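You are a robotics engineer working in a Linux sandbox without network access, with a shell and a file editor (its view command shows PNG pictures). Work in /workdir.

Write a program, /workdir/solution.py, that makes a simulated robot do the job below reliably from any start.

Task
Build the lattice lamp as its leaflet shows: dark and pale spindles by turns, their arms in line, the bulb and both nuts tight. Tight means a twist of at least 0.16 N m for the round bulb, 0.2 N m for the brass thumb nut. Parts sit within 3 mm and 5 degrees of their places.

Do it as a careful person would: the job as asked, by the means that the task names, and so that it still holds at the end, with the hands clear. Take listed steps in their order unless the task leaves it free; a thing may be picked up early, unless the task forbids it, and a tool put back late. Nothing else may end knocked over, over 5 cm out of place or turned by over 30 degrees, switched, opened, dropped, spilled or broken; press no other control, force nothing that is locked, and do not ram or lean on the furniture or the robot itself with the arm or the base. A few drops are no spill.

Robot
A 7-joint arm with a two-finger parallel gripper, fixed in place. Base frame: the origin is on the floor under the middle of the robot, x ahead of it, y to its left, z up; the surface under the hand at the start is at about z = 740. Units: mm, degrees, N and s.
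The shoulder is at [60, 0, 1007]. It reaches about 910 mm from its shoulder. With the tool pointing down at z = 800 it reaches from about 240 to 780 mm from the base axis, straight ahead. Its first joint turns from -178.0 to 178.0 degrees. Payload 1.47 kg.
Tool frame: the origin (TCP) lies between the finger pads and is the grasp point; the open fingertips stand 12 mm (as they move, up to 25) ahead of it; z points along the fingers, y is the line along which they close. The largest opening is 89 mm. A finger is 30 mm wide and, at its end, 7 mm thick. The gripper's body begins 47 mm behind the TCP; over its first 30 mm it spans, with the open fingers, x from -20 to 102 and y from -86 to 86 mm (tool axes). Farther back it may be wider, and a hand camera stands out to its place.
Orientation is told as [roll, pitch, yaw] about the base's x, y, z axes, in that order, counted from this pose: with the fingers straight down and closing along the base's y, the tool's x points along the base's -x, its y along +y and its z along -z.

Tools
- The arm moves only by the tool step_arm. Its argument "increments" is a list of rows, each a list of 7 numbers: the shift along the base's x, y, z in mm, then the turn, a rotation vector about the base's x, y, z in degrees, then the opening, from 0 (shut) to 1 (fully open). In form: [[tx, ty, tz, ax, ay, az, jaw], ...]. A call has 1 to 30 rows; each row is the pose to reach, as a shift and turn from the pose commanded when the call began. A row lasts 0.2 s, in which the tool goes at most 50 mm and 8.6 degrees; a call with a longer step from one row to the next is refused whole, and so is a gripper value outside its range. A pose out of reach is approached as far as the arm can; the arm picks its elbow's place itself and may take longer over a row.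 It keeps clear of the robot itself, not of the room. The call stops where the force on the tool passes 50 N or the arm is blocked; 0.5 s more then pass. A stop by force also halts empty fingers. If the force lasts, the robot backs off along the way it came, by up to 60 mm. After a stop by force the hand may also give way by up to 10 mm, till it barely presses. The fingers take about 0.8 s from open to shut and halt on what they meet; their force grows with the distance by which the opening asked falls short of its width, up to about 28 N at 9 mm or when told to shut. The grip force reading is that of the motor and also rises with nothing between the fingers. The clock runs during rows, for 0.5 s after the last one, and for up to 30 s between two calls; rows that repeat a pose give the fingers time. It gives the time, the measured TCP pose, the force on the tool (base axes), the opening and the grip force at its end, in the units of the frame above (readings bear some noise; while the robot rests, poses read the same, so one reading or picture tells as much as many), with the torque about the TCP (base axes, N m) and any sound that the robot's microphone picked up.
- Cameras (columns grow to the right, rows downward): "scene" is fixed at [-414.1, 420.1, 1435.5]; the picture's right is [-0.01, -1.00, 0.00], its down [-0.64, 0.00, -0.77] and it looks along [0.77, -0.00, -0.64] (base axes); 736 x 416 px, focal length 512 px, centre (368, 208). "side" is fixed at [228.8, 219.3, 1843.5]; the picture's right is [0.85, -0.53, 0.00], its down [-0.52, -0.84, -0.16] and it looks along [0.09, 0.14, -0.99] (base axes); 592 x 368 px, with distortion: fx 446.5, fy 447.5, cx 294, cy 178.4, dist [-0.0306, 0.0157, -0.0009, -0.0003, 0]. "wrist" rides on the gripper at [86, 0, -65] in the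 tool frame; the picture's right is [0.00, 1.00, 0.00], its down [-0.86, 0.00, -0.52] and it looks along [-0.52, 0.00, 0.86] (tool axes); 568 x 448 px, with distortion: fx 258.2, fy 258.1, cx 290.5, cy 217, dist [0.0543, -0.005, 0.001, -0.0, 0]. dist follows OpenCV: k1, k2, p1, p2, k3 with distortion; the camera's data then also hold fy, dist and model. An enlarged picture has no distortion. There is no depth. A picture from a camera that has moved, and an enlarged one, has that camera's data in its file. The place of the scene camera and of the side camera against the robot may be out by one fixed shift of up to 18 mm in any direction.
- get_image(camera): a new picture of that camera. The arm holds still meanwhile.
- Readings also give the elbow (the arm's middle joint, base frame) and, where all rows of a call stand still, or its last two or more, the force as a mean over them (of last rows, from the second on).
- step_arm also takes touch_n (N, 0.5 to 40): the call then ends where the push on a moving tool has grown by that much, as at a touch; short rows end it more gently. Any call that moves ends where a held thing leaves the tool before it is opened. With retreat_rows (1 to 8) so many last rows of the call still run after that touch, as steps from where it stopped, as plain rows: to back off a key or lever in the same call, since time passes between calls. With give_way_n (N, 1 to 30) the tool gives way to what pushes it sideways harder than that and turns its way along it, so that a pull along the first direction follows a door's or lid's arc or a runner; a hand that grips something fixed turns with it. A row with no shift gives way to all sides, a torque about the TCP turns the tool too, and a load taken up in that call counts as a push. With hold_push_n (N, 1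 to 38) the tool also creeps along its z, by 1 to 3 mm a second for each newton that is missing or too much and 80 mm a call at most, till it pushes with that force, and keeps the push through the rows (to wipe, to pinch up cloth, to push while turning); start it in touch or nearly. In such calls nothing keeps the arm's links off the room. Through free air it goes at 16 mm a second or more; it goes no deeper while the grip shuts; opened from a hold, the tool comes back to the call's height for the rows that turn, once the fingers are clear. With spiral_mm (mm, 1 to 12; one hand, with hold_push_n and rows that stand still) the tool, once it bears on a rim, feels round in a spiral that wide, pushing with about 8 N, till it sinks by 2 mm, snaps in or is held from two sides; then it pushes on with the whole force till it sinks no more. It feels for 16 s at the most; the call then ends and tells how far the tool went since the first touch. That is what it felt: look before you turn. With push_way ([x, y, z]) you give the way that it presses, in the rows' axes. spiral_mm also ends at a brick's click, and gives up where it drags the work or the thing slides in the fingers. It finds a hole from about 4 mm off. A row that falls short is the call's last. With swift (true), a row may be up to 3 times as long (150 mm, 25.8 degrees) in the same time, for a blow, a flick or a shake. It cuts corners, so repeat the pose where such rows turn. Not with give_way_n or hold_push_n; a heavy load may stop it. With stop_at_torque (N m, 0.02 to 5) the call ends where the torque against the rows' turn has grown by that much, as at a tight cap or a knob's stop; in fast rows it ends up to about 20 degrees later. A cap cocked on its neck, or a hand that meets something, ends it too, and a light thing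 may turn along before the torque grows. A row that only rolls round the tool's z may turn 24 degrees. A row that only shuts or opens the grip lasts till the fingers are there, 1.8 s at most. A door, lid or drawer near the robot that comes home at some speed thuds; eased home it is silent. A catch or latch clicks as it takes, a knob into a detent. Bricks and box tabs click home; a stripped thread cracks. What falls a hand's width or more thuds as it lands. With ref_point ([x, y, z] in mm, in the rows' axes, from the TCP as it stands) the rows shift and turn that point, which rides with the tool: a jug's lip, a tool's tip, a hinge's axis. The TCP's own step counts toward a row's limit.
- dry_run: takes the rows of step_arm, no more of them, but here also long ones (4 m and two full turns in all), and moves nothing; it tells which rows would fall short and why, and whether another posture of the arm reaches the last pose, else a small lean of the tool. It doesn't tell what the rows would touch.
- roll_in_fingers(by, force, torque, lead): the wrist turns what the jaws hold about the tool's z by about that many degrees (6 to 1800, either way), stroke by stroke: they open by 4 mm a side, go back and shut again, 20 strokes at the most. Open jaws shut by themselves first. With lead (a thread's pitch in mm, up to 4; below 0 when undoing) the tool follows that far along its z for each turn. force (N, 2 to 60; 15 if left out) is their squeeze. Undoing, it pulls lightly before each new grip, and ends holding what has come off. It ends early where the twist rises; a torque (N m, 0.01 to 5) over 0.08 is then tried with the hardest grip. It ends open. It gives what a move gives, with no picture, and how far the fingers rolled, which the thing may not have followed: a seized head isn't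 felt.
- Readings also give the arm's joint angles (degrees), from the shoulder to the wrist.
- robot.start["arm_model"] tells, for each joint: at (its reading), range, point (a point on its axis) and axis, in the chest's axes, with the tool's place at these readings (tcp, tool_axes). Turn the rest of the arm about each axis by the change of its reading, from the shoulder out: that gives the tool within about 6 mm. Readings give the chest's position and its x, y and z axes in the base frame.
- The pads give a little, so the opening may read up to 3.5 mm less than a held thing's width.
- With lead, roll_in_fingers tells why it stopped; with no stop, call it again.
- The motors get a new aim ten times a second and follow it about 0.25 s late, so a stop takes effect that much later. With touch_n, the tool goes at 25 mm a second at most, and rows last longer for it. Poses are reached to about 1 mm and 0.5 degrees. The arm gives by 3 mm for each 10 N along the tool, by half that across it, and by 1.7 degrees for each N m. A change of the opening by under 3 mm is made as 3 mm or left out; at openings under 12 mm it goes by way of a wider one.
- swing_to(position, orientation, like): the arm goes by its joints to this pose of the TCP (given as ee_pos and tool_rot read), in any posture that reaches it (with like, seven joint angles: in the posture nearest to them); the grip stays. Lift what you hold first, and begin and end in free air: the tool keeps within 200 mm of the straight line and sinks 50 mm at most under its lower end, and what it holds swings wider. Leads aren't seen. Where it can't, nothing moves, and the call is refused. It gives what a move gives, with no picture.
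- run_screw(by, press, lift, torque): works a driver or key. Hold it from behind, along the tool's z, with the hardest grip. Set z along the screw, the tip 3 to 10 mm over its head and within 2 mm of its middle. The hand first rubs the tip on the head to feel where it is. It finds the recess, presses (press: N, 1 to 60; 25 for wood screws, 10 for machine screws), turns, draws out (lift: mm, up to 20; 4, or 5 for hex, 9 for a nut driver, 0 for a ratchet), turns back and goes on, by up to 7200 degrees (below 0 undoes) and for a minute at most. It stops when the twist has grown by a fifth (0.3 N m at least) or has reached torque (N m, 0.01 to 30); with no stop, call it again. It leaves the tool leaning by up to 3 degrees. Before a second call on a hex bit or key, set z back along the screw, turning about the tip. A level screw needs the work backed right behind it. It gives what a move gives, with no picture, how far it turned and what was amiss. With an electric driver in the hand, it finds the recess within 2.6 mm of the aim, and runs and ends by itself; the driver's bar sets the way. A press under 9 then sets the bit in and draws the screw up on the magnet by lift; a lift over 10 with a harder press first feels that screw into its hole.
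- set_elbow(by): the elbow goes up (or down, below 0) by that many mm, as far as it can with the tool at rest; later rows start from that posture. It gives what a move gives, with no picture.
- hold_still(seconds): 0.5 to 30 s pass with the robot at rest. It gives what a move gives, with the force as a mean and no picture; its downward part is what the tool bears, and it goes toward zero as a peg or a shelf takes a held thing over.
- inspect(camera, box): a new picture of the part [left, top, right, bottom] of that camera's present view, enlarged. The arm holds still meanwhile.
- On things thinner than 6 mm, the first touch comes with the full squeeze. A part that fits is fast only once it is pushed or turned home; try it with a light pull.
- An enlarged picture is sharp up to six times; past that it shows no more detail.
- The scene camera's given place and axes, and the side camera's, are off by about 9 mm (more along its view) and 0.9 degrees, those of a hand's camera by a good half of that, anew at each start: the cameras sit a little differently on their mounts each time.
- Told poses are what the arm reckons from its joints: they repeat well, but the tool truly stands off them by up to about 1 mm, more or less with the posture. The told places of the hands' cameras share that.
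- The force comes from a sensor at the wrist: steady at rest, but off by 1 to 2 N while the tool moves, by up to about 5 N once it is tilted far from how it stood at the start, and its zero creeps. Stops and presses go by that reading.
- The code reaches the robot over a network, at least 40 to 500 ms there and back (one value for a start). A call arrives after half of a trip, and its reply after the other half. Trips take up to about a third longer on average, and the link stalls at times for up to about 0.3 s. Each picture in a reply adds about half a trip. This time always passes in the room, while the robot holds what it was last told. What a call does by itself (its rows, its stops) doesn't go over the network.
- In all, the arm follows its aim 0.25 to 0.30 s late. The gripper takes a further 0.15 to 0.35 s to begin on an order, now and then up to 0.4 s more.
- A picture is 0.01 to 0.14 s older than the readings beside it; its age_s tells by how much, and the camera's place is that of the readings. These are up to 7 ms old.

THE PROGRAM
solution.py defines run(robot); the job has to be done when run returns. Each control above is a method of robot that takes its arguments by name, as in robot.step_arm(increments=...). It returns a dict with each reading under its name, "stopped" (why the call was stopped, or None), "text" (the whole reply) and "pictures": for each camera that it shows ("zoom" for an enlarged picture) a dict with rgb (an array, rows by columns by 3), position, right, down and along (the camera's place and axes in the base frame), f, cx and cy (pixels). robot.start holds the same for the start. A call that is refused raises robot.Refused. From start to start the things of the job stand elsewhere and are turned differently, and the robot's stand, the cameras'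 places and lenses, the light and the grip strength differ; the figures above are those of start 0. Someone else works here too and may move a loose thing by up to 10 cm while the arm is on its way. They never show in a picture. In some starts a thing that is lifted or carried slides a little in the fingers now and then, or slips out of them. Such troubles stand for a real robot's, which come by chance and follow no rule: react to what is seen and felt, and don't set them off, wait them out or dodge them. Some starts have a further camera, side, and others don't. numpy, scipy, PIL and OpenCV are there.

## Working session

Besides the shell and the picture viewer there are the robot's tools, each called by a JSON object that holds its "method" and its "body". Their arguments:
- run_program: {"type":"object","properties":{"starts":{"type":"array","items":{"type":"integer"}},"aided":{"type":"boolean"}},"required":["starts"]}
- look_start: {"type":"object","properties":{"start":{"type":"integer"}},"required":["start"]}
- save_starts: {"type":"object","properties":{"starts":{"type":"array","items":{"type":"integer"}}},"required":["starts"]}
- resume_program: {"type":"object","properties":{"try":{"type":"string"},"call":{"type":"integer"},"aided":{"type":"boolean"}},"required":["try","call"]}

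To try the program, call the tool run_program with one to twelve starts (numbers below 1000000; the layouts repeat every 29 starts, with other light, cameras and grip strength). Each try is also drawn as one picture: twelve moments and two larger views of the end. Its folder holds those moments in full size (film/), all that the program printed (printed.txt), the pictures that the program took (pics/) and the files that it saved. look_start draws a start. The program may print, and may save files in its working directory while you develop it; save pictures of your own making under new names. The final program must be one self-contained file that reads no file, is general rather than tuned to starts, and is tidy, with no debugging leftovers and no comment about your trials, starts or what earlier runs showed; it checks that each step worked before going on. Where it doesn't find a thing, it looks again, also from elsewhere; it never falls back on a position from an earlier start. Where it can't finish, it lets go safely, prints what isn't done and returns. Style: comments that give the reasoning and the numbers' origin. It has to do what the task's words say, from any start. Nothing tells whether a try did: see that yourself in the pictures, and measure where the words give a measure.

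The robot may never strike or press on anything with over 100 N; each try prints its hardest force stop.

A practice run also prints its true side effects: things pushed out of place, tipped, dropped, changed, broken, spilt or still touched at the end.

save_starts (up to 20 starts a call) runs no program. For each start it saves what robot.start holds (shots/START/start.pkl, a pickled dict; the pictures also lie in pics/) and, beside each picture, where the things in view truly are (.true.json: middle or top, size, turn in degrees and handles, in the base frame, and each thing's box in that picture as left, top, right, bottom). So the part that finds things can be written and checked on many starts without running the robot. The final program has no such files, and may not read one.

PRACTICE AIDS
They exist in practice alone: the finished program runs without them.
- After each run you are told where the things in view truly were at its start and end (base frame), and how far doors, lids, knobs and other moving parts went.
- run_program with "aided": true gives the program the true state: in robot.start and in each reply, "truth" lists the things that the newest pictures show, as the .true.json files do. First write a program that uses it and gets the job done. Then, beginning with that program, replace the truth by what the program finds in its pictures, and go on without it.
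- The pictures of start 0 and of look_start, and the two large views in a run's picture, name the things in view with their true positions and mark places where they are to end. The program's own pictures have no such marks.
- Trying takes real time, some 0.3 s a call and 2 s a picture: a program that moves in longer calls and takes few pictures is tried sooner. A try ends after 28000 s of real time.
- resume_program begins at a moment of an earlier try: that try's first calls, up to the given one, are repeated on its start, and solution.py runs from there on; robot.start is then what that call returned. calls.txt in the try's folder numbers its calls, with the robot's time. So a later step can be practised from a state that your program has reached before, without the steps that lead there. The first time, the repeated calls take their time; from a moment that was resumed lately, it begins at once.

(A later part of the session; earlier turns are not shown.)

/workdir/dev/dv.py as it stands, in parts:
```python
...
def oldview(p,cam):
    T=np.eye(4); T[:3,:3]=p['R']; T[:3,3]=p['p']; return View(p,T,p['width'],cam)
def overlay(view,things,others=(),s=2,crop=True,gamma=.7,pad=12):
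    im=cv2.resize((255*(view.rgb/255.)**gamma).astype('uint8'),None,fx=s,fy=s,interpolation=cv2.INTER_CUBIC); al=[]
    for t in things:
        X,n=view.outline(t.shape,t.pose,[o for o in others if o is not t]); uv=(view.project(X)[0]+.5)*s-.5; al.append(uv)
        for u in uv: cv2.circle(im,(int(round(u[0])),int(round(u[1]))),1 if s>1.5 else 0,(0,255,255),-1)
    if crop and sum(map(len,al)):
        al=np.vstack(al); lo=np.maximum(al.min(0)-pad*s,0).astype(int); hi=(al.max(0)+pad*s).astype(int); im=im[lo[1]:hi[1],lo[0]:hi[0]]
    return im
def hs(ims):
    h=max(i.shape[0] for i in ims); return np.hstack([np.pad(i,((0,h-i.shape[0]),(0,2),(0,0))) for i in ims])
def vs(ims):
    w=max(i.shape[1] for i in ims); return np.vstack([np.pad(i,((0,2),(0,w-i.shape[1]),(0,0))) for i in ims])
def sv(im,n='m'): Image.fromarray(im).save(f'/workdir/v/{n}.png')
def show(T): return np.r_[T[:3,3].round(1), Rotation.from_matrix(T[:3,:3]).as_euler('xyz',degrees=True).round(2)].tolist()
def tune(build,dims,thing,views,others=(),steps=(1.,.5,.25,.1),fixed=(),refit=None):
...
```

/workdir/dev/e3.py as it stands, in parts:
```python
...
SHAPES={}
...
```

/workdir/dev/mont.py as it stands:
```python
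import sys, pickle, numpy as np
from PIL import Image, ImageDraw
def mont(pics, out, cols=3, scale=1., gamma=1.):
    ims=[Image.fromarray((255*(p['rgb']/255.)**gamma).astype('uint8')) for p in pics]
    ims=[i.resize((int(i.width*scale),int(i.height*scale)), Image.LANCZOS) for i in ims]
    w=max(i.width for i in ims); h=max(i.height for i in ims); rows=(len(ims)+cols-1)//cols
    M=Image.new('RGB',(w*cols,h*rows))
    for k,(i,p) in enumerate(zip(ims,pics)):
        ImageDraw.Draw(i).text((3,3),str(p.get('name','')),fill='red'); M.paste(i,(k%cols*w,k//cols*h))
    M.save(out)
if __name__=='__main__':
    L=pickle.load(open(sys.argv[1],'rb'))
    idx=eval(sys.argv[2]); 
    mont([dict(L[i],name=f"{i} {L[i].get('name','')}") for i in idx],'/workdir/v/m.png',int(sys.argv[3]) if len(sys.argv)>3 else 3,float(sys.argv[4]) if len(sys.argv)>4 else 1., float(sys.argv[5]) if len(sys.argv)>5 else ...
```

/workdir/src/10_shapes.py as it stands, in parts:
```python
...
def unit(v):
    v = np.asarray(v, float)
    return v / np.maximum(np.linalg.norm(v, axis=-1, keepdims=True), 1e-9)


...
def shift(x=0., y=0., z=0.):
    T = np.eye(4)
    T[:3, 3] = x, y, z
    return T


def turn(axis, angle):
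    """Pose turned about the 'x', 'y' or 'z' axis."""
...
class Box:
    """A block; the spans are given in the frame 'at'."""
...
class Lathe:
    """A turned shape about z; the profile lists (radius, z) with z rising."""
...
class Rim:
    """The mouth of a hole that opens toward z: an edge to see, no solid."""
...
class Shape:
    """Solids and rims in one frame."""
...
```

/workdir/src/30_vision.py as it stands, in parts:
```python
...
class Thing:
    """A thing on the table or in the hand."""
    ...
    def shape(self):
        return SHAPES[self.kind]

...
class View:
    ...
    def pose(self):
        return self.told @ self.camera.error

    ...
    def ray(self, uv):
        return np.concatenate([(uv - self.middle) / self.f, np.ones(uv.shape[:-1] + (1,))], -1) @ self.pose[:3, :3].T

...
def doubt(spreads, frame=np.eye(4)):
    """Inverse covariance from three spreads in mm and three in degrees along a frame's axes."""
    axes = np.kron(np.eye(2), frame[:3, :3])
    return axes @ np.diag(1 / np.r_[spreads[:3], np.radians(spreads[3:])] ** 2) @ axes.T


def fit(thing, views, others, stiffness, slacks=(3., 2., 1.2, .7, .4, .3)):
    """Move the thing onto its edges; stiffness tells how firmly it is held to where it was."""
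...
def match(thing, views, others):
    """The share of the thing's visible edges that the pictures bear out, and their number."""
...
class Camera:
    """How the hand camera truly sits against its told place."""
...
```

View /workdir/v/m.png

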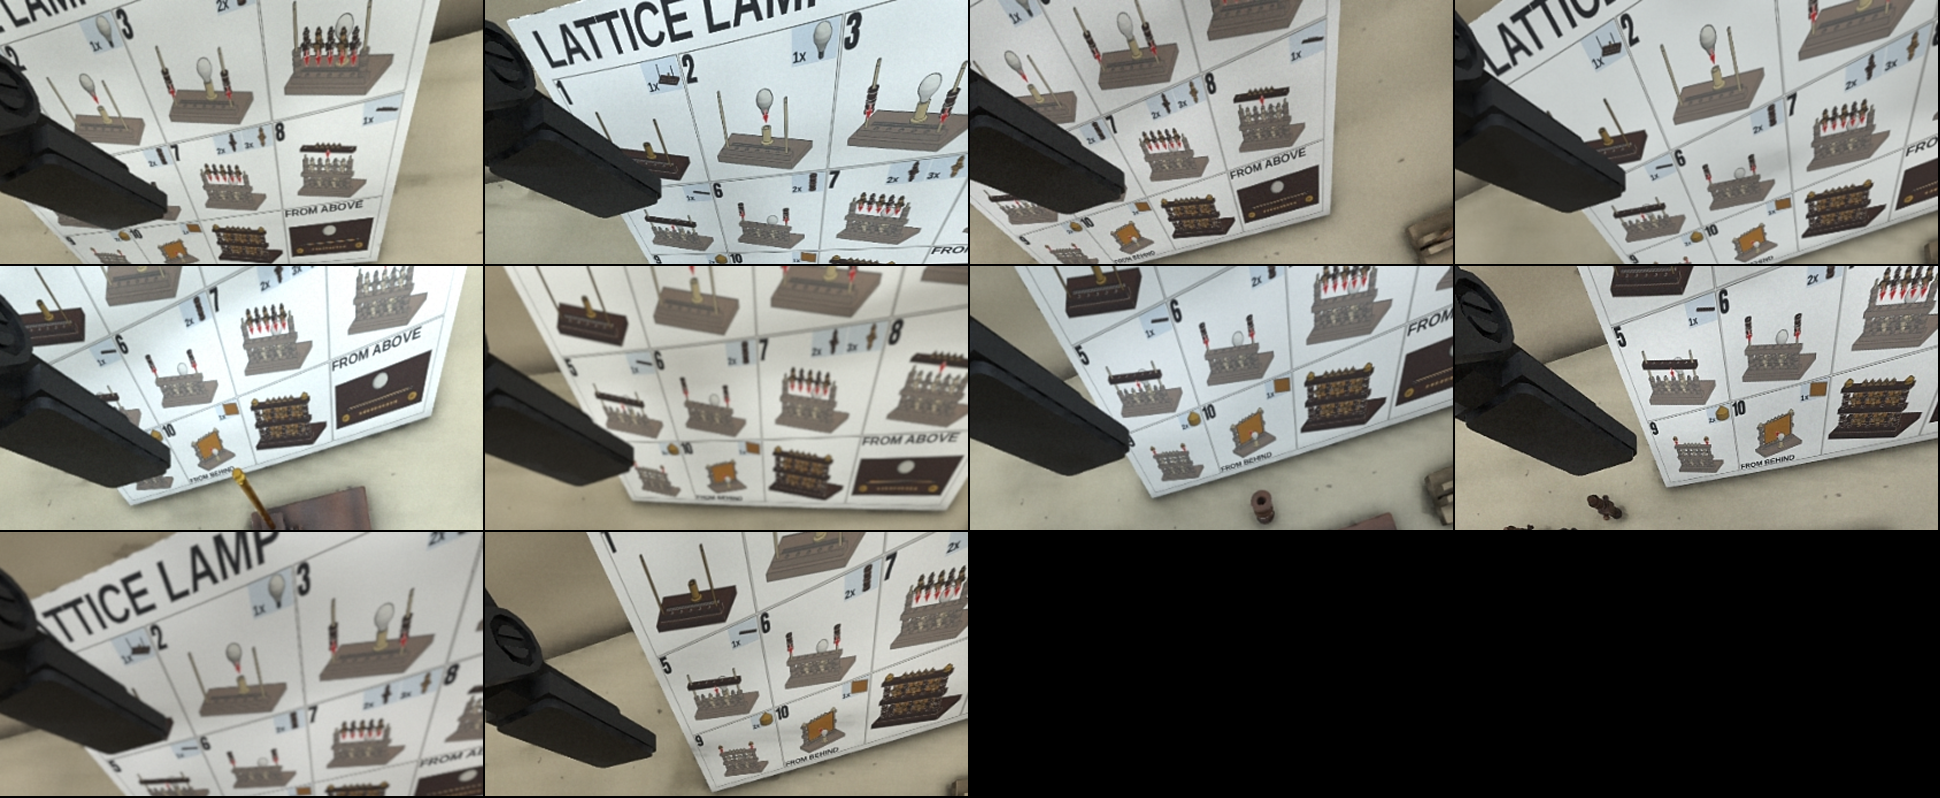

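```bash
cd /workdir && python3 -c "
import pickle
for f in ('005','006'):
    L=pickle.load(open(f'runs/{f}_start0/log.pkl','rb')); print([(i,p['name']) for i,p in enumerate(L)])
"; ls runs/002_start1 runs/003_start0 runs/003_start0/pics
```

```text
[(0, 'plinth_45_0'), (1, 'plinthz_45_0'), (2, 'plinth_135_20'), (3, 'plinthz_135_20'), (4, 'plinth_-45_20'), (5, 'plinthz_-45_20'), (6, 'plinth_90_10'), (7, 'plinthz_90_10'), (8, 'plinth_0_10'), (9, 'plinthz_0_10'), (10, 'plinth_170_35'), (11, 'plinthz_170_35'), (12, 'plinth_-100_35'), (13, 'plinthz_-100_35'), (14, 'leaf'), (15, 'leafz'), (16, 'leafz'), (17, 'leafz'), (18, 'leafz')]
[(0, 'hand90'), (1, 'handz90'), (2, 'handz90_0.3'), (3, 'handz90_0'), (4, 'hand0'), (5, 'handz0'), (6, 'handz0_0.3'), (7, 'fingers0.3'), (8, 'handz0_0'), (9, 'fingers0'), (10, 'hand-45'), (11, 'handz-45'), (12, 'post_90_45'), (13, 'post_0_45'), (14, 'post_45_0'), (15, 'mid_45_0'), (16, 'mid_45_40'), (17, 'dspin_45_0'), (18, 'dspin_-135_50'), (19, 'dspin_135_50'), (20, 'dspin_45_50'), (21, 'top_45_0'), (22, 'top_-135_40'), (23, 'top_135_30'), (24, 'nut_0_0'), (25, 'nut_-90_50'), (26, 'nut_90_30'), (27, 'pspin_0_0'), (28, 'pspin_-130_50'), (29, 'pspin_-40_50'), (30, 'bulb_0_0'), (31, 'bulb_-110_55'), (32, 'bulb_-40_50'), (33, 'panel_45_0'), (34, 'panel_-120_45'), (35, 'panel_-45_30')]
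runs/002_start1:
pics

runs/003_start0:
calls.txt
film
film.png
front.png
leaf.png
leaf1.png
leaf2.png
leaf3.png
leaf4.png
left.png
pics
plinth.png
printed.txt
right.png
solution.py
toprail.png

runs/003_start0/pics:
000_scene.json
000_scene.png
000_side.json
000_side.png
000_wrist.json
000_wrist.png
002_zoom.json
002_zoom.png
003_zoom.json
003_zoom.png
004_zoom.json
004_zoom.png
005_zoom.json
005_zoom.png
006_zoom.json
006_zoom.png
007_zoom.json
007_zoom.png
009_zoom.json
009_zoom.png
010_zoom.json
010_zoom.png
011_zoom.json
011_zoom.png
012_zoom.json
012_zoom.png
```

```bash
cd /workdir && python3 dev/mont.py runs/005_start0/log.pkl "[15,16,17,18]" 2 1.2 0.9
```

```text
(no output)
```

View /workdir/v/m.png

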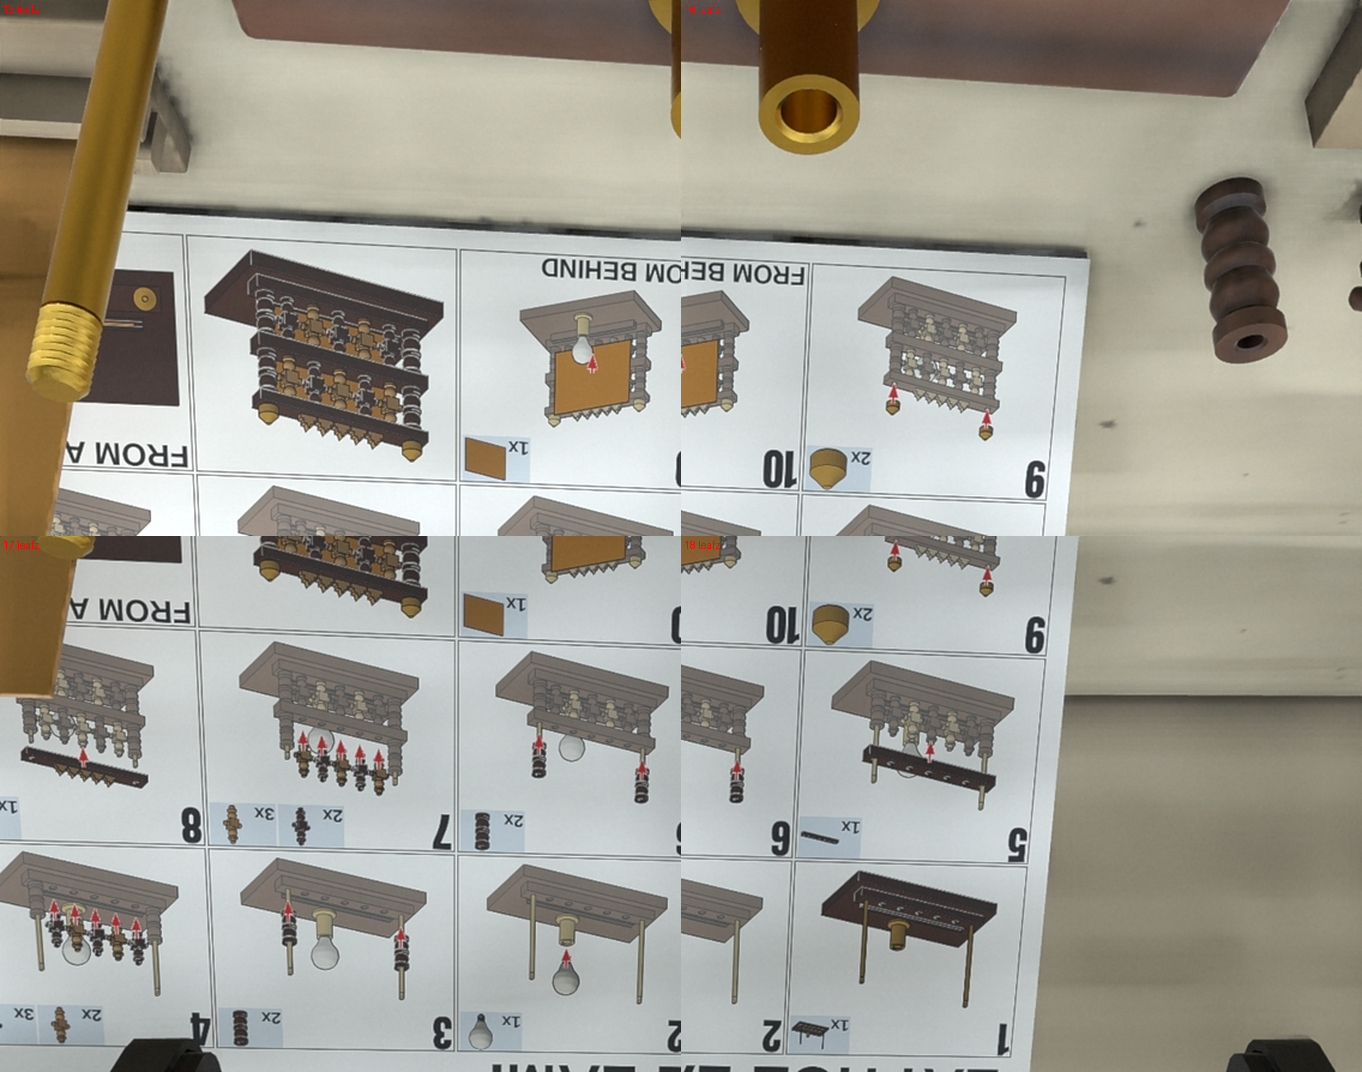

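```bash
cd /workdir && python3 dev/mont.py runs/006_start0/log.pkl "[12,22,23,30,31,32,33,34,35]" 3 1 0.8
```

```text
(no output)
```

View /workdir/v/m.png

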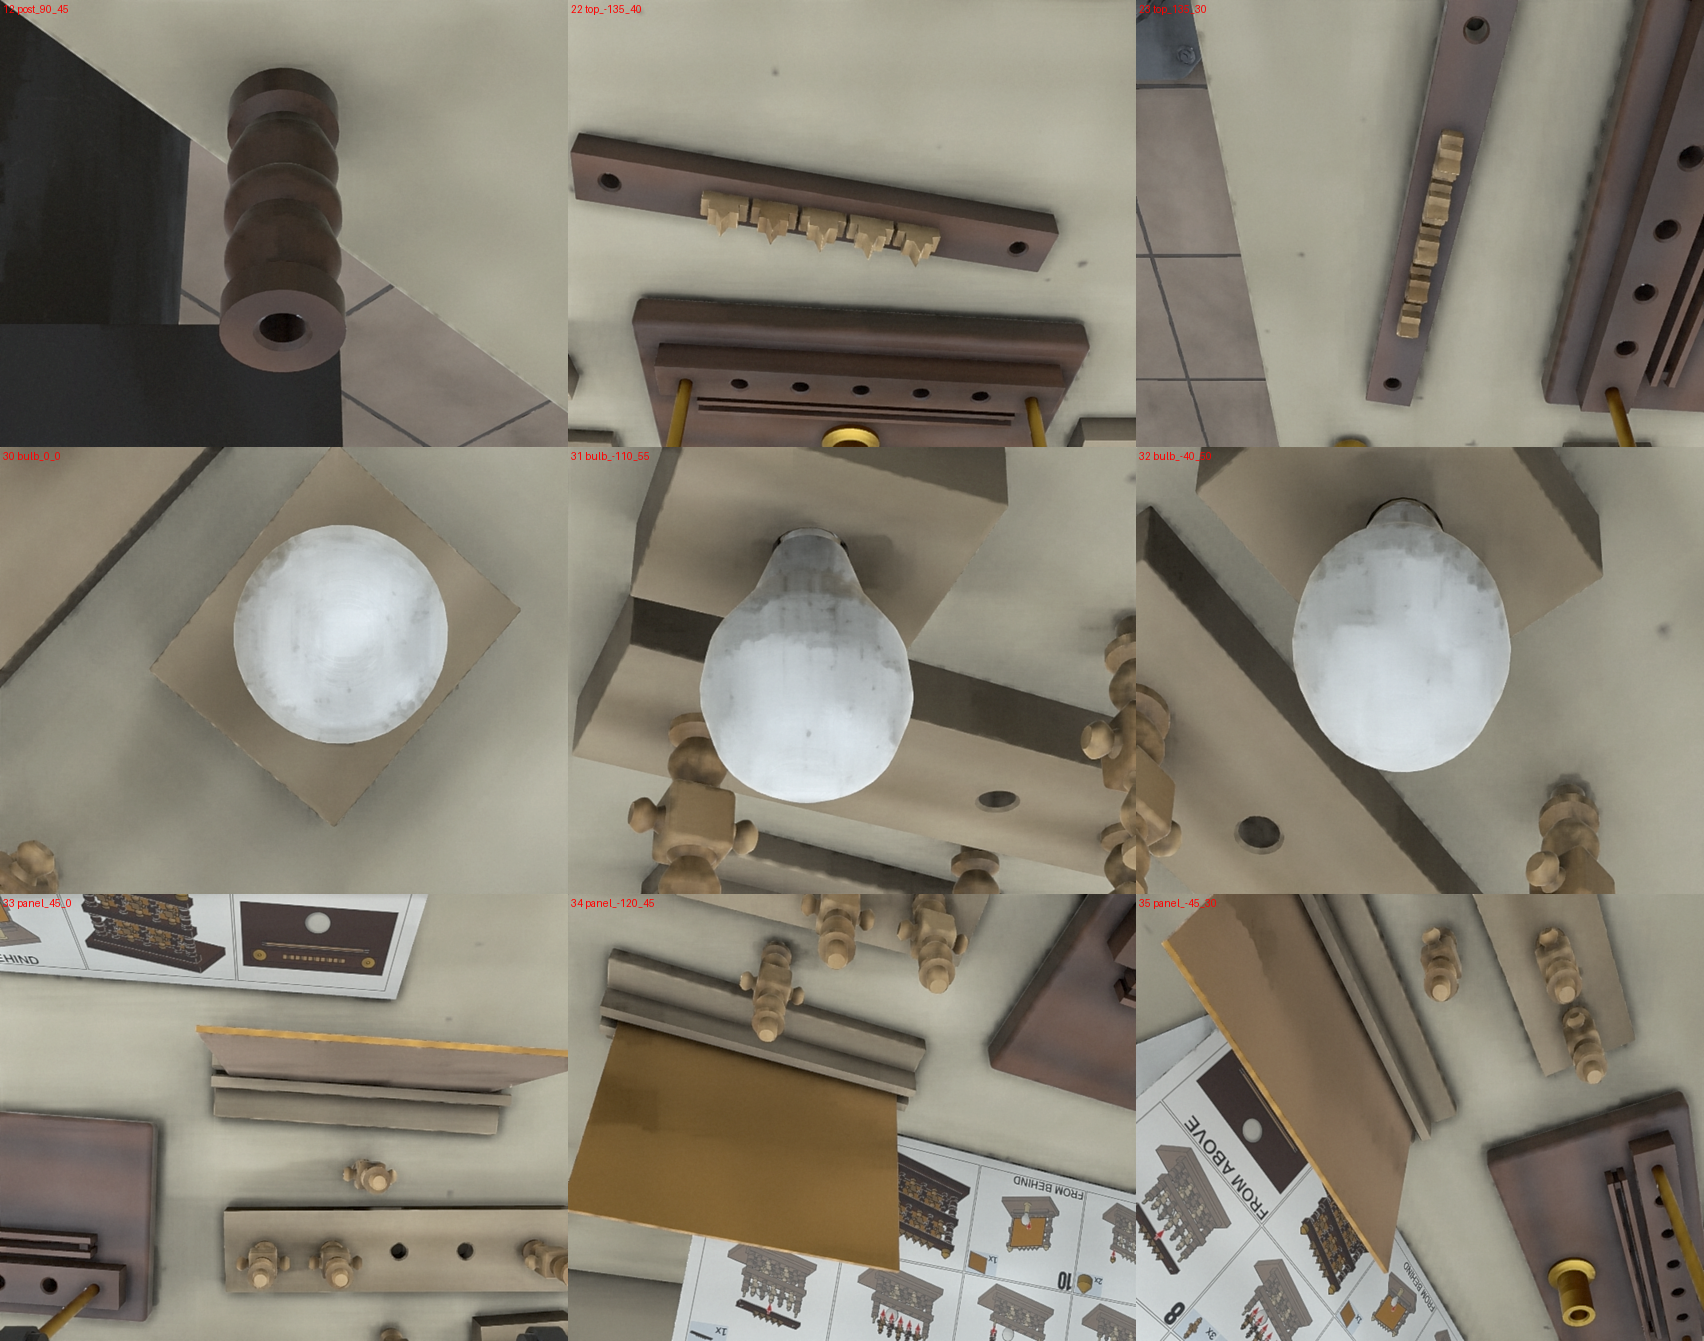

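```bash
cd /workdir && cat >> dev/dv.py <<'E'
def onz(v,uv,z):
    r=v.ray(np.array(uv,float)); e=v.pose[:3,3]; return e+r*(z-e[2])/r[2]
def tri(*pairs):
    A=np.zeros((3,3));b=np.zeros(3)
    for v,uv in pairs:
        r=unit(v.ray(np.array(uv,float))); M=np.eye(3)-np.outer(r,r); A+=M; b+=M@v.pose[:3,3]
    return np.linalg.solve(A,b)
E
cat > dev/m3.py <<'E'
exec(open('/workdir/dev/dv.py').read())
B=pickle.load(open('runs/006_start0/log.pkl','rb'))
cam=Camera(); cam.error=pickle.load(open('dev/cam0.pkl','rb'))
V={i:oldview(B[i],cam) for i in range(12,36)}
o=lambda i,x,y:(V[i],(x%568,y%447))
print('panel top corners',tri(o(34,899,1269),o(33,197,1028),o(35,1388,1272)))
print('stand',onz(V[33],(214,1115-894),752),onz(V[33],(497,1134-894),752),onz(V[33],(211,1085-894),775),onz(V[33],(510,1105-894),775))
print('stand2',tri(o(33,214,1115),o(34,924,1051),o(35,1455,1110)),tri(o(33,497,1134),o(34,608,960)),tri(o(33,211,1085),o(34,915,1086),o(35,1431,1133)),tri(o(33,510,1105),o(34,601,1003)))
print('panel',[onz(V[34],(x-568,y-894),z) for x,y,z in((899,1269,900),(569,1212,900))])
print('holder',[onz(V[30],(x,y-447),760) for x,y in ((150,668),(334,826),(521,610))], tri(o(30,150,668),o(31,1007,505)),tri(o(30,150,668),o(31,632,596)),tri(o(30,521,610),o(31,632,596)),tri(o(30,521,610),o(31,1007,505)))
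print('bulb',tri(o(30,341,634),o(31,806,692),o(32,1402,650)))
print('top',tri(o(22,609,181),o(23,1476,29)),tri(o(22,609,181),o(23,1392,383)),tri(o(22,1018,247),o(23,1476,29)),tri(o(22,1018,247),o(23,1392,383)))
E
python3 dev/m3.py
```

```text
panel top corners [652.25 325.13 901.38]
stand [618.37 307.84 752.  ] [748.93 156.94 752.  ] [633.11 320.52 775.  ] [762.07 171.62 775.  ]
stand2 [618.97 307.55 751.74] [748.01 157.9  754.45] [632.42 321.41 765.69] [763.29 170.37 768.61]
panel [array([652.67, 326.72, 900.  ]), array([771.37, 195.91, 900.  ])]
holder [array([646.13,  64.01, 760.  ]), array([606.64,  18.79, 760.  ]), array([659.42, -26.95, 760.  ])] [632.62  72.75 710.69] [674.04  44.4  759.51] [663.99 -22.58 802.22] [629.33 -16.42 792.58]
bulb [652.95  18.78 800.52]
top [357.98 265.29 721.17] [403.56 182.83 755.61] [289.69 354.76 755.42] [283.55 274.56 872.97]
```

```bash
cd /workdir && cat > dev/m4.py <<'E'
exec(open('/workdir/dev/dv.py').read())
B=pickle.load(open('runs/006_start0/log.pkl','rb'))
cam=Camera(); cam.error=pickle.load(open('dev/cam0.pkl','rb'))
ims=[]
def do(kind,build,d,pose,idx,st,fixed=(),steps=(1.5,.8,.4,.2),s=1.,others=()):
    SHAPES[kind]=build(**d); t=Thing(kind,pose); V=[oldview(B[i],cam) for i in idx]
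    fit(t,V,others,st,(3,2,1,1))
    tune(build,d,t,V,others,steps=steps,fixed=fixed,refit=lambda s: fit(t,V,others,st,(s,s)))
    print(kind,{k:float(v) for k,v in d.items()},show(t.pose),match(t,V,others)); ims.extend(overlay(v,[t],others,s=s) for v in V[:3]); return t
def top(L,W,H,rodx,r2,p,a,b,c,h1,h2,h3):
    P=[Box((-L,L),(-W,W),(0,H)),*[Rim(r2,shift(k*rodx,0,H)) for k in (-1,1)]]
    for k in range(-2,3): P+=[Box((k*p-a,k*p+a),(-c,c),(H,H+h1)),Box((k*p-b,k*p+b),(-c,c),(H+h1,H+h2))]
    return Shape(*P)
do('top',top,dict(L=120,W=14,H=16,rodx=103,r2=5.4,p=24,a=11,b=7,c=4.5,h1=7,h2=14,h3=20),shift(346.6,268.8,740)@turn('z',-56.5),(22,21,23),doubt([9,9,.5,.3,.3,9]),s=.9,steps=(1.5,.8,.4,.2),fixed=('h3',))
def bulb(r0,r1,r2,r3,r4,r5,r6,z1,z2,z3,z4,z5,z6): return Shape(Lathe([(r0,0),(r0,z1),(r1,z2),(r2,z3),(r3,z4),(r4,z5),(r5,z6)]))
b=do('bulb',bulb,dict(r0=7,r1=10,r2=18,r3=21,r4=17,r5=8,r6=0,z1=16,z2=32,z3=44,z4=55,z5=68,z6=75),shift(653,18.8,746),(31,32,30),doubt([9,9,.01,3,3,.01]),steps=(3,1.5,.8,.4,.2),fixed=('r6',))
def holder(a,H,r): return Shape(Box((-a,a),(-a,a),(0,H)),Rim(r,shift(z=H)))
do('holder',holder,dict(a=30,H=20,r=8),shift(653,18.5,740)@turn('z',49),(31,32,30),doubt([9,9,.5,.3,.3,9]),others=[b])
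def panel(L,H,t): return Shape(Box((-L,L),(-t,t),(0,H)))
SHAPES['panel']=panel(90,150,1.5); p=Thing('panel',shift(712,260,752)@turn('z',-49))
def stand(L,W,h,a,b,H): return Shape(Box((-L,L),(-W,W),(0,h)),Box((-L,L),(a,b),(h,H)),Box((-L,L),(-b,-a),(h,H)))
st=do('stand',stand,dict(L=99,W=30,h=12,a=3,b=11,H=27),shift(706.5,252.5,740)@turn('z',-49.2),(33,34,35),doubt([9,9,.5,.3,.3,9]),others=[p],steps=(3,1.5,.8,.4,.2))
p=do('panel',panel,dict(L=90,H=150,t=1.5),p.pose,(33,34,35),doubt([9,9,.1,9,9,9]),others=[st],steps=(3,1.5,.8,.4,.2))
sv(vs([hs(ims[:6]),hs(ims[6:12]),hs(ims[12:])]))
E
python3 dev/m4.py
```

```text
top {'L': 119.65, 'W': 13.7, 'H': 16.2, 'rodx': 103.1, 'r2': 5.4, 'p': 24.0, 'a': 11.1, 'b': 7.0, 'c': 5.15, 'h1': 6.6, 'h2': 12.9, 'h3': 20.0} [347.0, 269.0, 740.2, 0.77, 0.01, -56.51] (np.float64(0.7424933796995259), 2008)
bulb {'r0': 7.0, 'r1': 13.2, 'r2': 20.45, 'r3': 22.85, 'r4': 18.6, 'r5': 6.5, 'r6': 0.0, 'z1': 13.7, 'z2': 31.9, 'z3': 43.6, 'z4': 54.4, 'z5': 69.25, 'z6': 73.65} [653.3, 20.1, 746.0, 1.38, -0.53, -0.0] (np.float64(0.6584851617598485), 1069)
holder {'a': 30.0, 'H': 20.0, 'r': 8.0} [653.4, 18.3, 742.6, -0.81, 0.19, 48.6] (np.float64(0.5002697606360119), 739)
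stand {'L': 99.65, 'W': 28.95, 'h': 10.1, 'a': 1.9, 'b': 8.8, 'H': 28.1} [704.6, 251.9, 742.4, 1.07, -0.0, -49.06] (np.float64(0.6317872568326189), 1675)
panel {'L': 89.05, 'H': 150.25, 't': 1.4} [704.5, 251.7, 752.6, -3.45, 0.11, -49.01] (np.float64(0.7822479481017831), 768)
```

View /workdir/v/m.png

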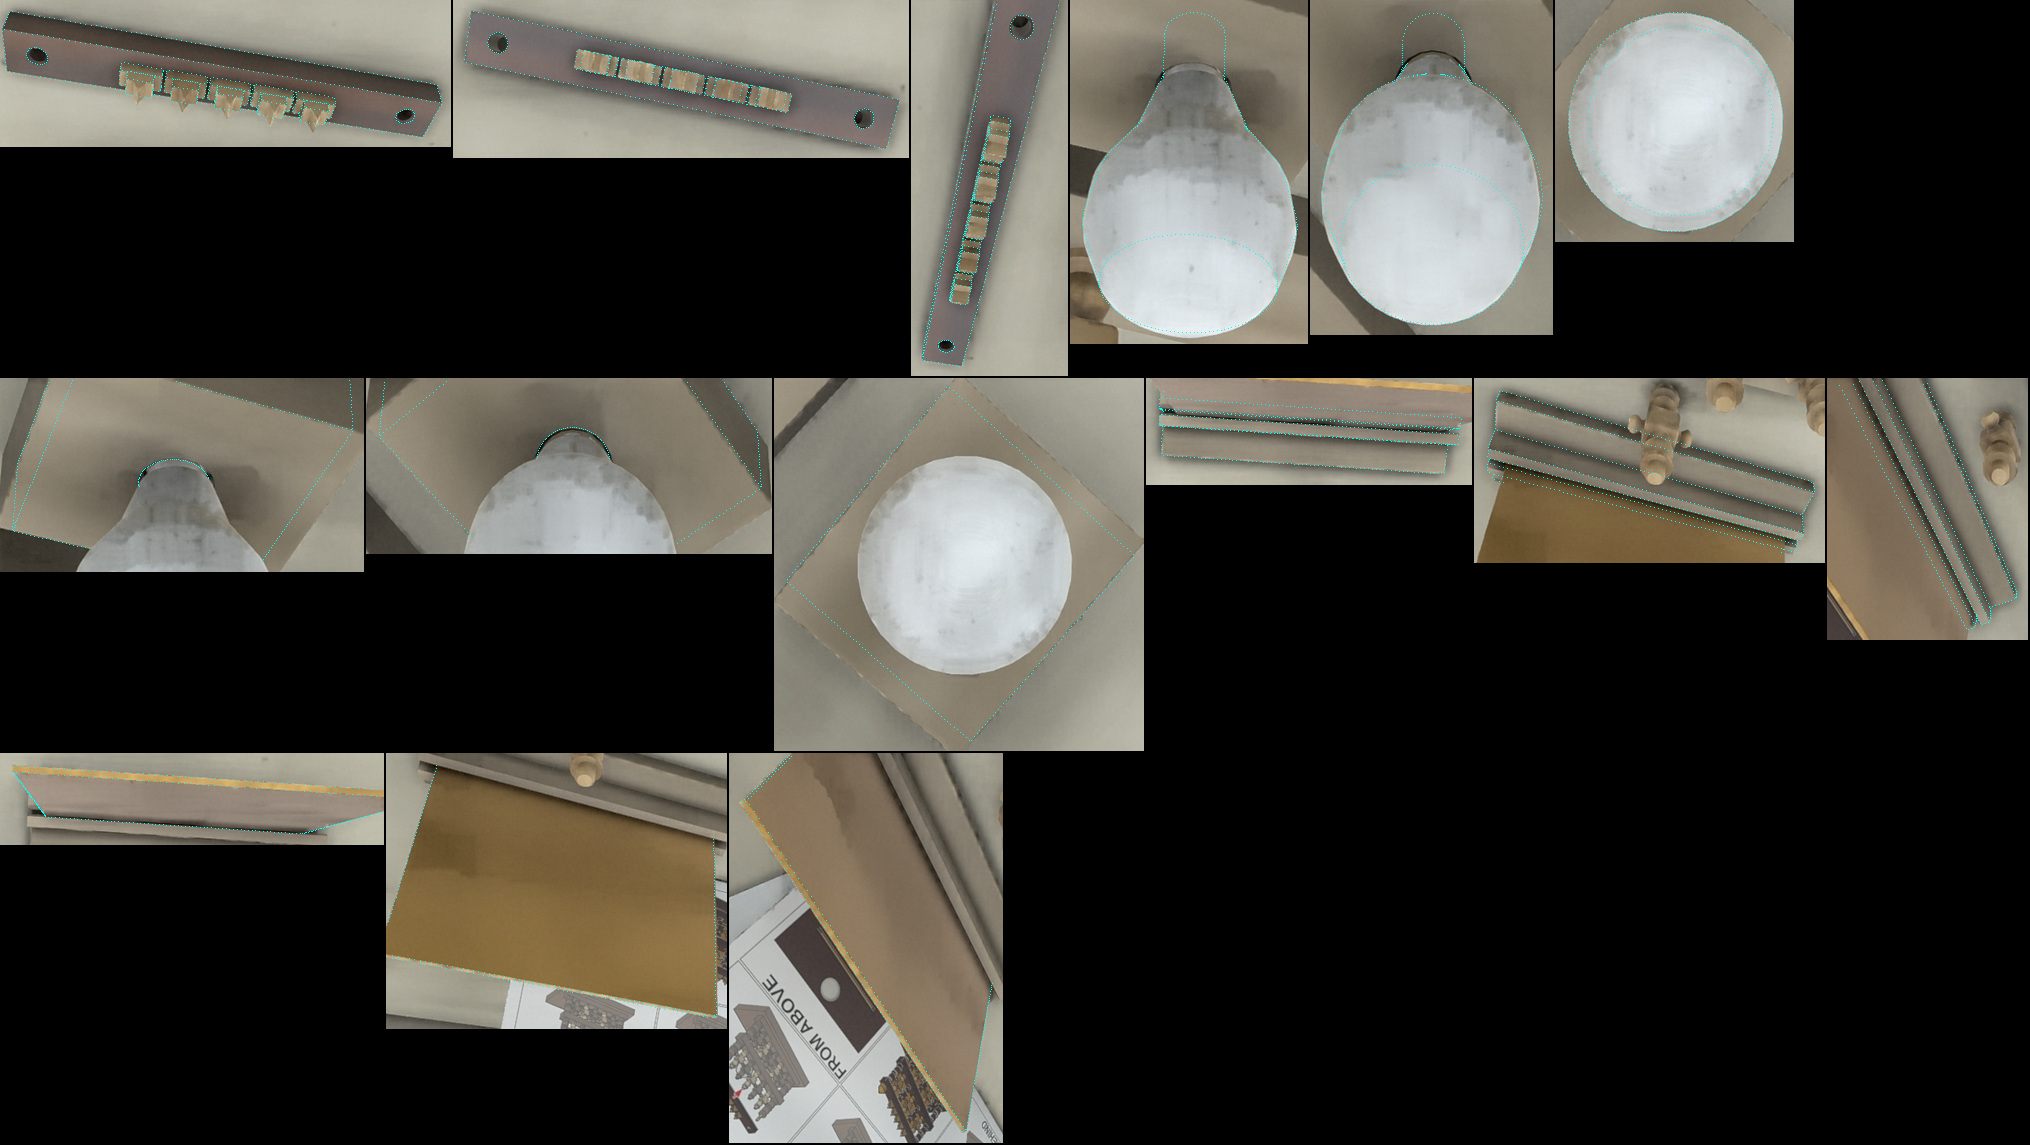

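```bash
cd /workdir && python3 - <<'E'
import pickle, numpy as np
np.set_printoptions(suppress=True,precision=1,linewidth=170)
for s in range(0,20):
    S=pickle.load(open(f'shots/{s}/start.pkl','rb'))
    if s==0:
        m=S['arm_model']; print({k:(np.array(v).round(2).tolist()) for k,v in m.items()}); print(S.keys())
    import json
    tr=json.load(open(f'shots/{s}/pics/000_scene.true.json'))
    tr=tr if isinstance(tr,list) else tr['things']
    p=[t for t in tr if 'plinth' in t['name']][0]
    if s==0: print(p)
    sh=np.array(S['chest position'])+S['arm_model']['point'][0]
    c=np.array(p['centre'])-sh; e=np.array(S['ee_pos'])-sh
    yaw=np.radians(p.get('yaw',p.get('turn',0)))
    R=np.array([[np.cos(yaw),-np.sin(yaw)],[np.sin(yaw),np.cos(yaw)]])
    rods=[np.hypot(*(c[:2]+R@[x,-42.5])) for x in (-103,103)]
    w=S['pictures']['wrist']
    print(s,sh,'plinth az %.0f r %.0f relyaw %.0f'%(np.degrees(np.arctan2(c[1],c[0])),np.hypot(*c[:2]),(np.degrees(yaw-np.arctan2(c[1],c[0]))+180)%360-180),np.array(rods),'ee az %.0f r %.0f z %.0f'%(np.degrees(np.arctan2(e[1],e[0])),np.hypot(*e[:2]),S['ee_pos'][2]),np.array(S['tool_rot']),np.array(w['position'])-S['ee_pos'],round(w['f']),w['rgb'].shape[:2])
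E
python3 dev/mont.py runs/006_start0/log.pkl "[1,2,3,5,6,11]" 3 1 0.7
```

```text
Traceback (most recent call last):
  File "<stdin>", line 6, in <module>
numpy._core._exceptions._UFuncOutputCastingError: Cannot cast ufunc 'multiply' output from dtype('float64') to dtype('bool') with casting rule 'same_kind'
```

View /workdir/v/m.png

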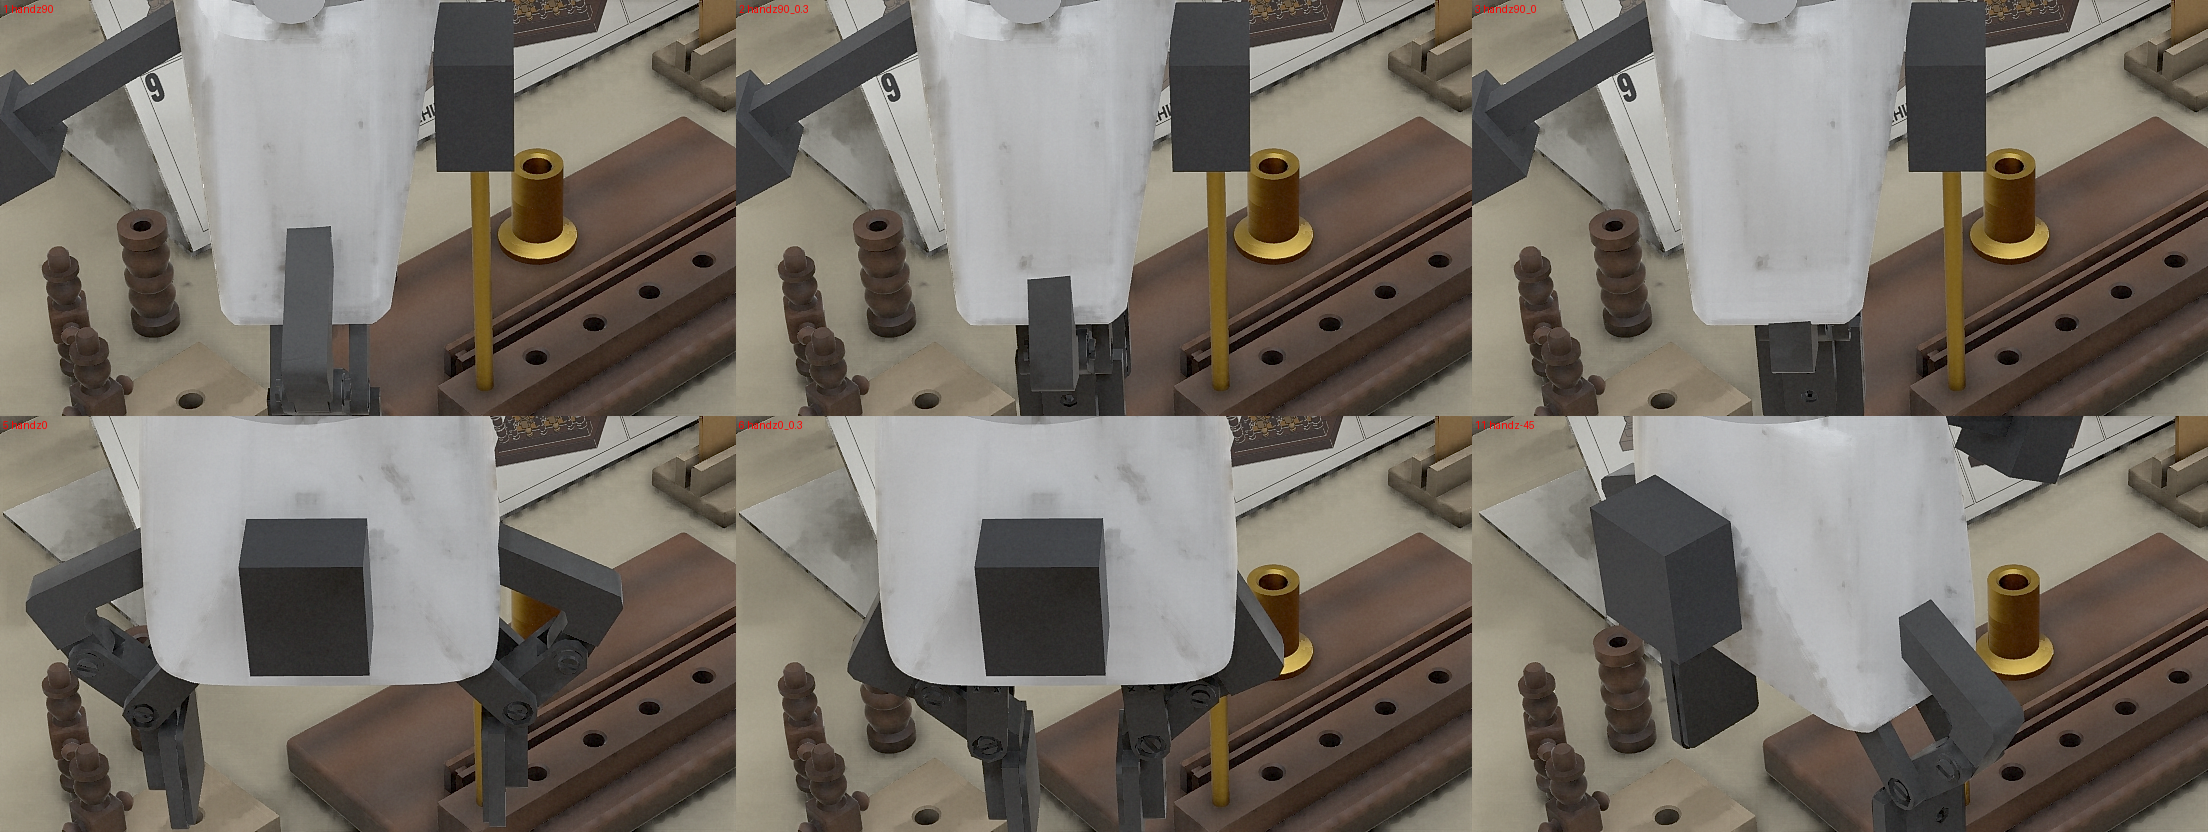

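```bash
cd /workdir && python3 - <<'E'
import pickle, numpy as np, json
np.set_printoptions(suppress=True,precision=1,linewidth=170)
for s in range(0,20):
    S=pickle.load(open(f'shots/{s}/start.pkl','rb'))
    if s==0:
        m=S['arm_model']; print(m); print(S.keys())
    tr=json.load(open(f'shots/{s}/pics/000_scene.true.json'))
    tr=tr if isinstance(tr,list) else tr['things']
    p=[t for t in tr if 'plinth' in t['name']][0]
    if s==0: print(p)
    sh=np.array(S['chest position'])+S['arm_model']['point'][0]
    c=np.array(p['centre'])-sh; e=np.array(S['ee_pos'])-sh
    yaw=np.radians(p.get('yaw',p.get('turn',0)))
    R=np.array([[np.cos(yaw),-np.sin(yaw)],[np.sin(yaw),np.cos(yaw)]])
    rods=[np.hypot(*(c[:2]+R@[x,-42.5])) for x in (-103,103)]
    w=S['pictures']['wrist']
    print(s,sh,'az %.0f r %.0f rel %.0f'%(np.degrees(np.arctan2(c[1],c[0])),np.hypot(*c[:2]),(np.degrees(yaw-np.arctan2(c[1],c[0]))+180)%360-180),np.array(rods),'ee az %.0f r %.0f z %.0f'%(np.degrees(np.arctan2(e[1],e[0])),np.hypot(*e[:2]),S['ee_pos'][2]),np.array(S['tool_rot']),np.array(w['position'])-S['ee_pos'],round(w['f']))
E
```

```text
{'at': [54.31, -26.92, 0.32, 126.32, 0.17, 80.64, -125.4], 'range': [[-175.0, 175.0], [-116.0, 118.0], [-175.0, 175.0], [-3.0, 181.0], [-175.0, 175.0], [-95.0, 178.0], [-175.0, 175.0]], 'point': [[60.0, 0.0, 0.0], [60.0, 0.0, 0.0], [-17.4, -107.7, 261.3], [9.7, -69.5, 285.0], [212.7, 216.2, 305.5], [212.7, 216.2, 305.5], [256.7, 278.1, 208.4]], 'axis': [[0.0, 0.0, 1.0], [-0.8122, 0.5834, 0.0], [-0.2641, -0.3677, 0.8917], [-0.8151, 0.5793, -0.0025], [0.5718, 0.8039, -0.1635], [-0.8149, 0.5797, 0.0004], [-0.0008, -0.0004, -1.0]], 'slides': [False, False, False, False, False, False, False], 'tcp': [256.6, 278.1, 58.6], 'tool_axes': [[-1.0, 0.0005, 0.0008], [0.0005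, 1.0, -0.0004], [-0.0008, -0.0004, -1.0]]}
dict_keys(['stopped', 'text', 'time', 'ee_pos', 'tool_rot', 'wrist_force', 'ft_torque', 'gripper_width', 'grip_force', 'joint angles', 'elbow', 'chest position', 'chest axes', 'pictures', 'arm_model'])
{'name': 'weighted lamp plinth', 'centre': [444.0, 391.0, 845.0], 'size': [270.0, 145.0, 210.0], 'yaw': -49.0, 'tilt': 0, 'foot_top_z': [740.0, 950.0], 'box': [302, 122, 441, 264]}
0 [  59.9    0.1 1007.3] az 46 r 548 rel -95 [524.6 507.4] ee az 55 r 341 z 1066 [0. 0. 0.] [-87.   -1.   65.5] 258
1 [  60.1    0.  1007. ] az 39 r 496 rel 18 [417.3 606.8] ee az 19 r 366 z 1035 [ 0.1  0.  -0.1] [-87.5   0.1  65.4] 258
2 [  60.     0.  1006.9] az -7 r 439 rel 7 [346.7 547.6] ee az 20 r 335 z 1075 [0.  0.1 0.1] [-85.7   0.8  65.8] 258
3 [  59.9    0.  1006.9] az -7 r 469 rel -75 [410.4 467.8] ee az 24 r 355 z 1098 [-0.2 -0.2  0. ] [-85.8  -0.7  65.1] 258
4 [  60.    -0.1 1007.2] az 24 r 492 rel -67 [419.5 506.5] ee az -11 r 404 z 1008 [-0.1  0.  -0.1] [-86.6   1.9  65.4] 258
5 [  60.    -0.1 1007. ] az 34 r 580 rel -71 [512.5 584.8] ee az 53 r 495 z 1087 [0. 0. 0.] [-87.    0.4  65.2] 258
6 [  60.1    0.  1006.9] az 44 r 525 rel -83 [479.5 507.1] ee az 14 r 404 z 1036 [0.  0.1 0. ] [-89.8  -1.   63.6] 258
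7 [  59.7    0.  1007.1] az 38 r 499 rel -83 [454.9 480.5] ee az 84 r 402 z 1096 [ 0.   0.  -0.1] [-87.2   0.2  65.3] 258
8 [  60.     0.1 1007. ] az 24 r 524 rel -65 [447.6 541.2] ee az 2 r 328 z 1073 [-0.1  0.1 -0.1] [-86.2   1.9  65.7] 258
9 [  60.1   -0.1 1007. ] az 41 r 627 rel -81 [576.3 610.8] ee az 41 r 461 z 1085 [-0.1  0.1 -0.1] [-86.5   0.8  65.4] 258
10 [  59.9    0.  1007.1] az 28 r 594 rel -165 [686.4 484.1] ee az 24 r 336 z 1077 [0.1 0.  0. ] [-85.1   0.9  65.5] 258
11 [  60.1   -0.3 1006.9] az 34 r 513 rel -83 [467.7 495.2] ee az 66 r 480 z 1081 [0. 0. 0.] [-85.    1.1  65.4] 258
12 [  59.9    0.  1006.9] az -14 r 441 rel -76 [385.6 438.6] ee az -18 r 406 z 1063 [0.  0.  0.1] [-85.1  -0.6  65.5] 258
13 [  60.    -0.1 1006.9] az 44 r 530 rel -83 [485.7 510.6] ee az 21 r 335 z 1087 [0. 0. 0.] [-84.8  -0.2  65.6] 258
14 [  60.     0.1 1006.9] az 29 r 590 rel -67 [516.3 600.8] ee az 10 r 422 z 1008 [ 0.  -0.1  0. ] [-87.1   1.4  65.4] 258
15 [  60.1    0.  1006.9] az 39 r 510 rel -81 [461.3 496.7] ee az 80 r 426 z 1081 [0. 0. 0.] [-85.7   1.5  65.4] 258
16 [  60.1    0.2 1007.2] az -15 r 459 rel -73 [398.1 461.2] ee az -38 r 428 z 1098 [0. 0. 0.] [-86.3  -0.8  65.1] 258
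17 [  60.    -0.1 1007.1] az 35 r 591 rel -81 [542.1 574.8] ee az -14 r 404 z 995 [-0.1  0.1  0. ] [-84.9   0.1  65.6] 258
18 [  60.1   -0.1 1007. ] az -13 r 427 rel 91 [482.1 479.9] ee az -53 r 332 z 1036 [0.  0.1 0.2] [-85.4  -1.3  65.5] 258
19 [  60.    0. 1007.] az 33 r 549 rel -65 [473.3 565.1] ee az 7 r 401 z 995 [0. 0. 0.] [-87.1   0.   65.1] 258
```

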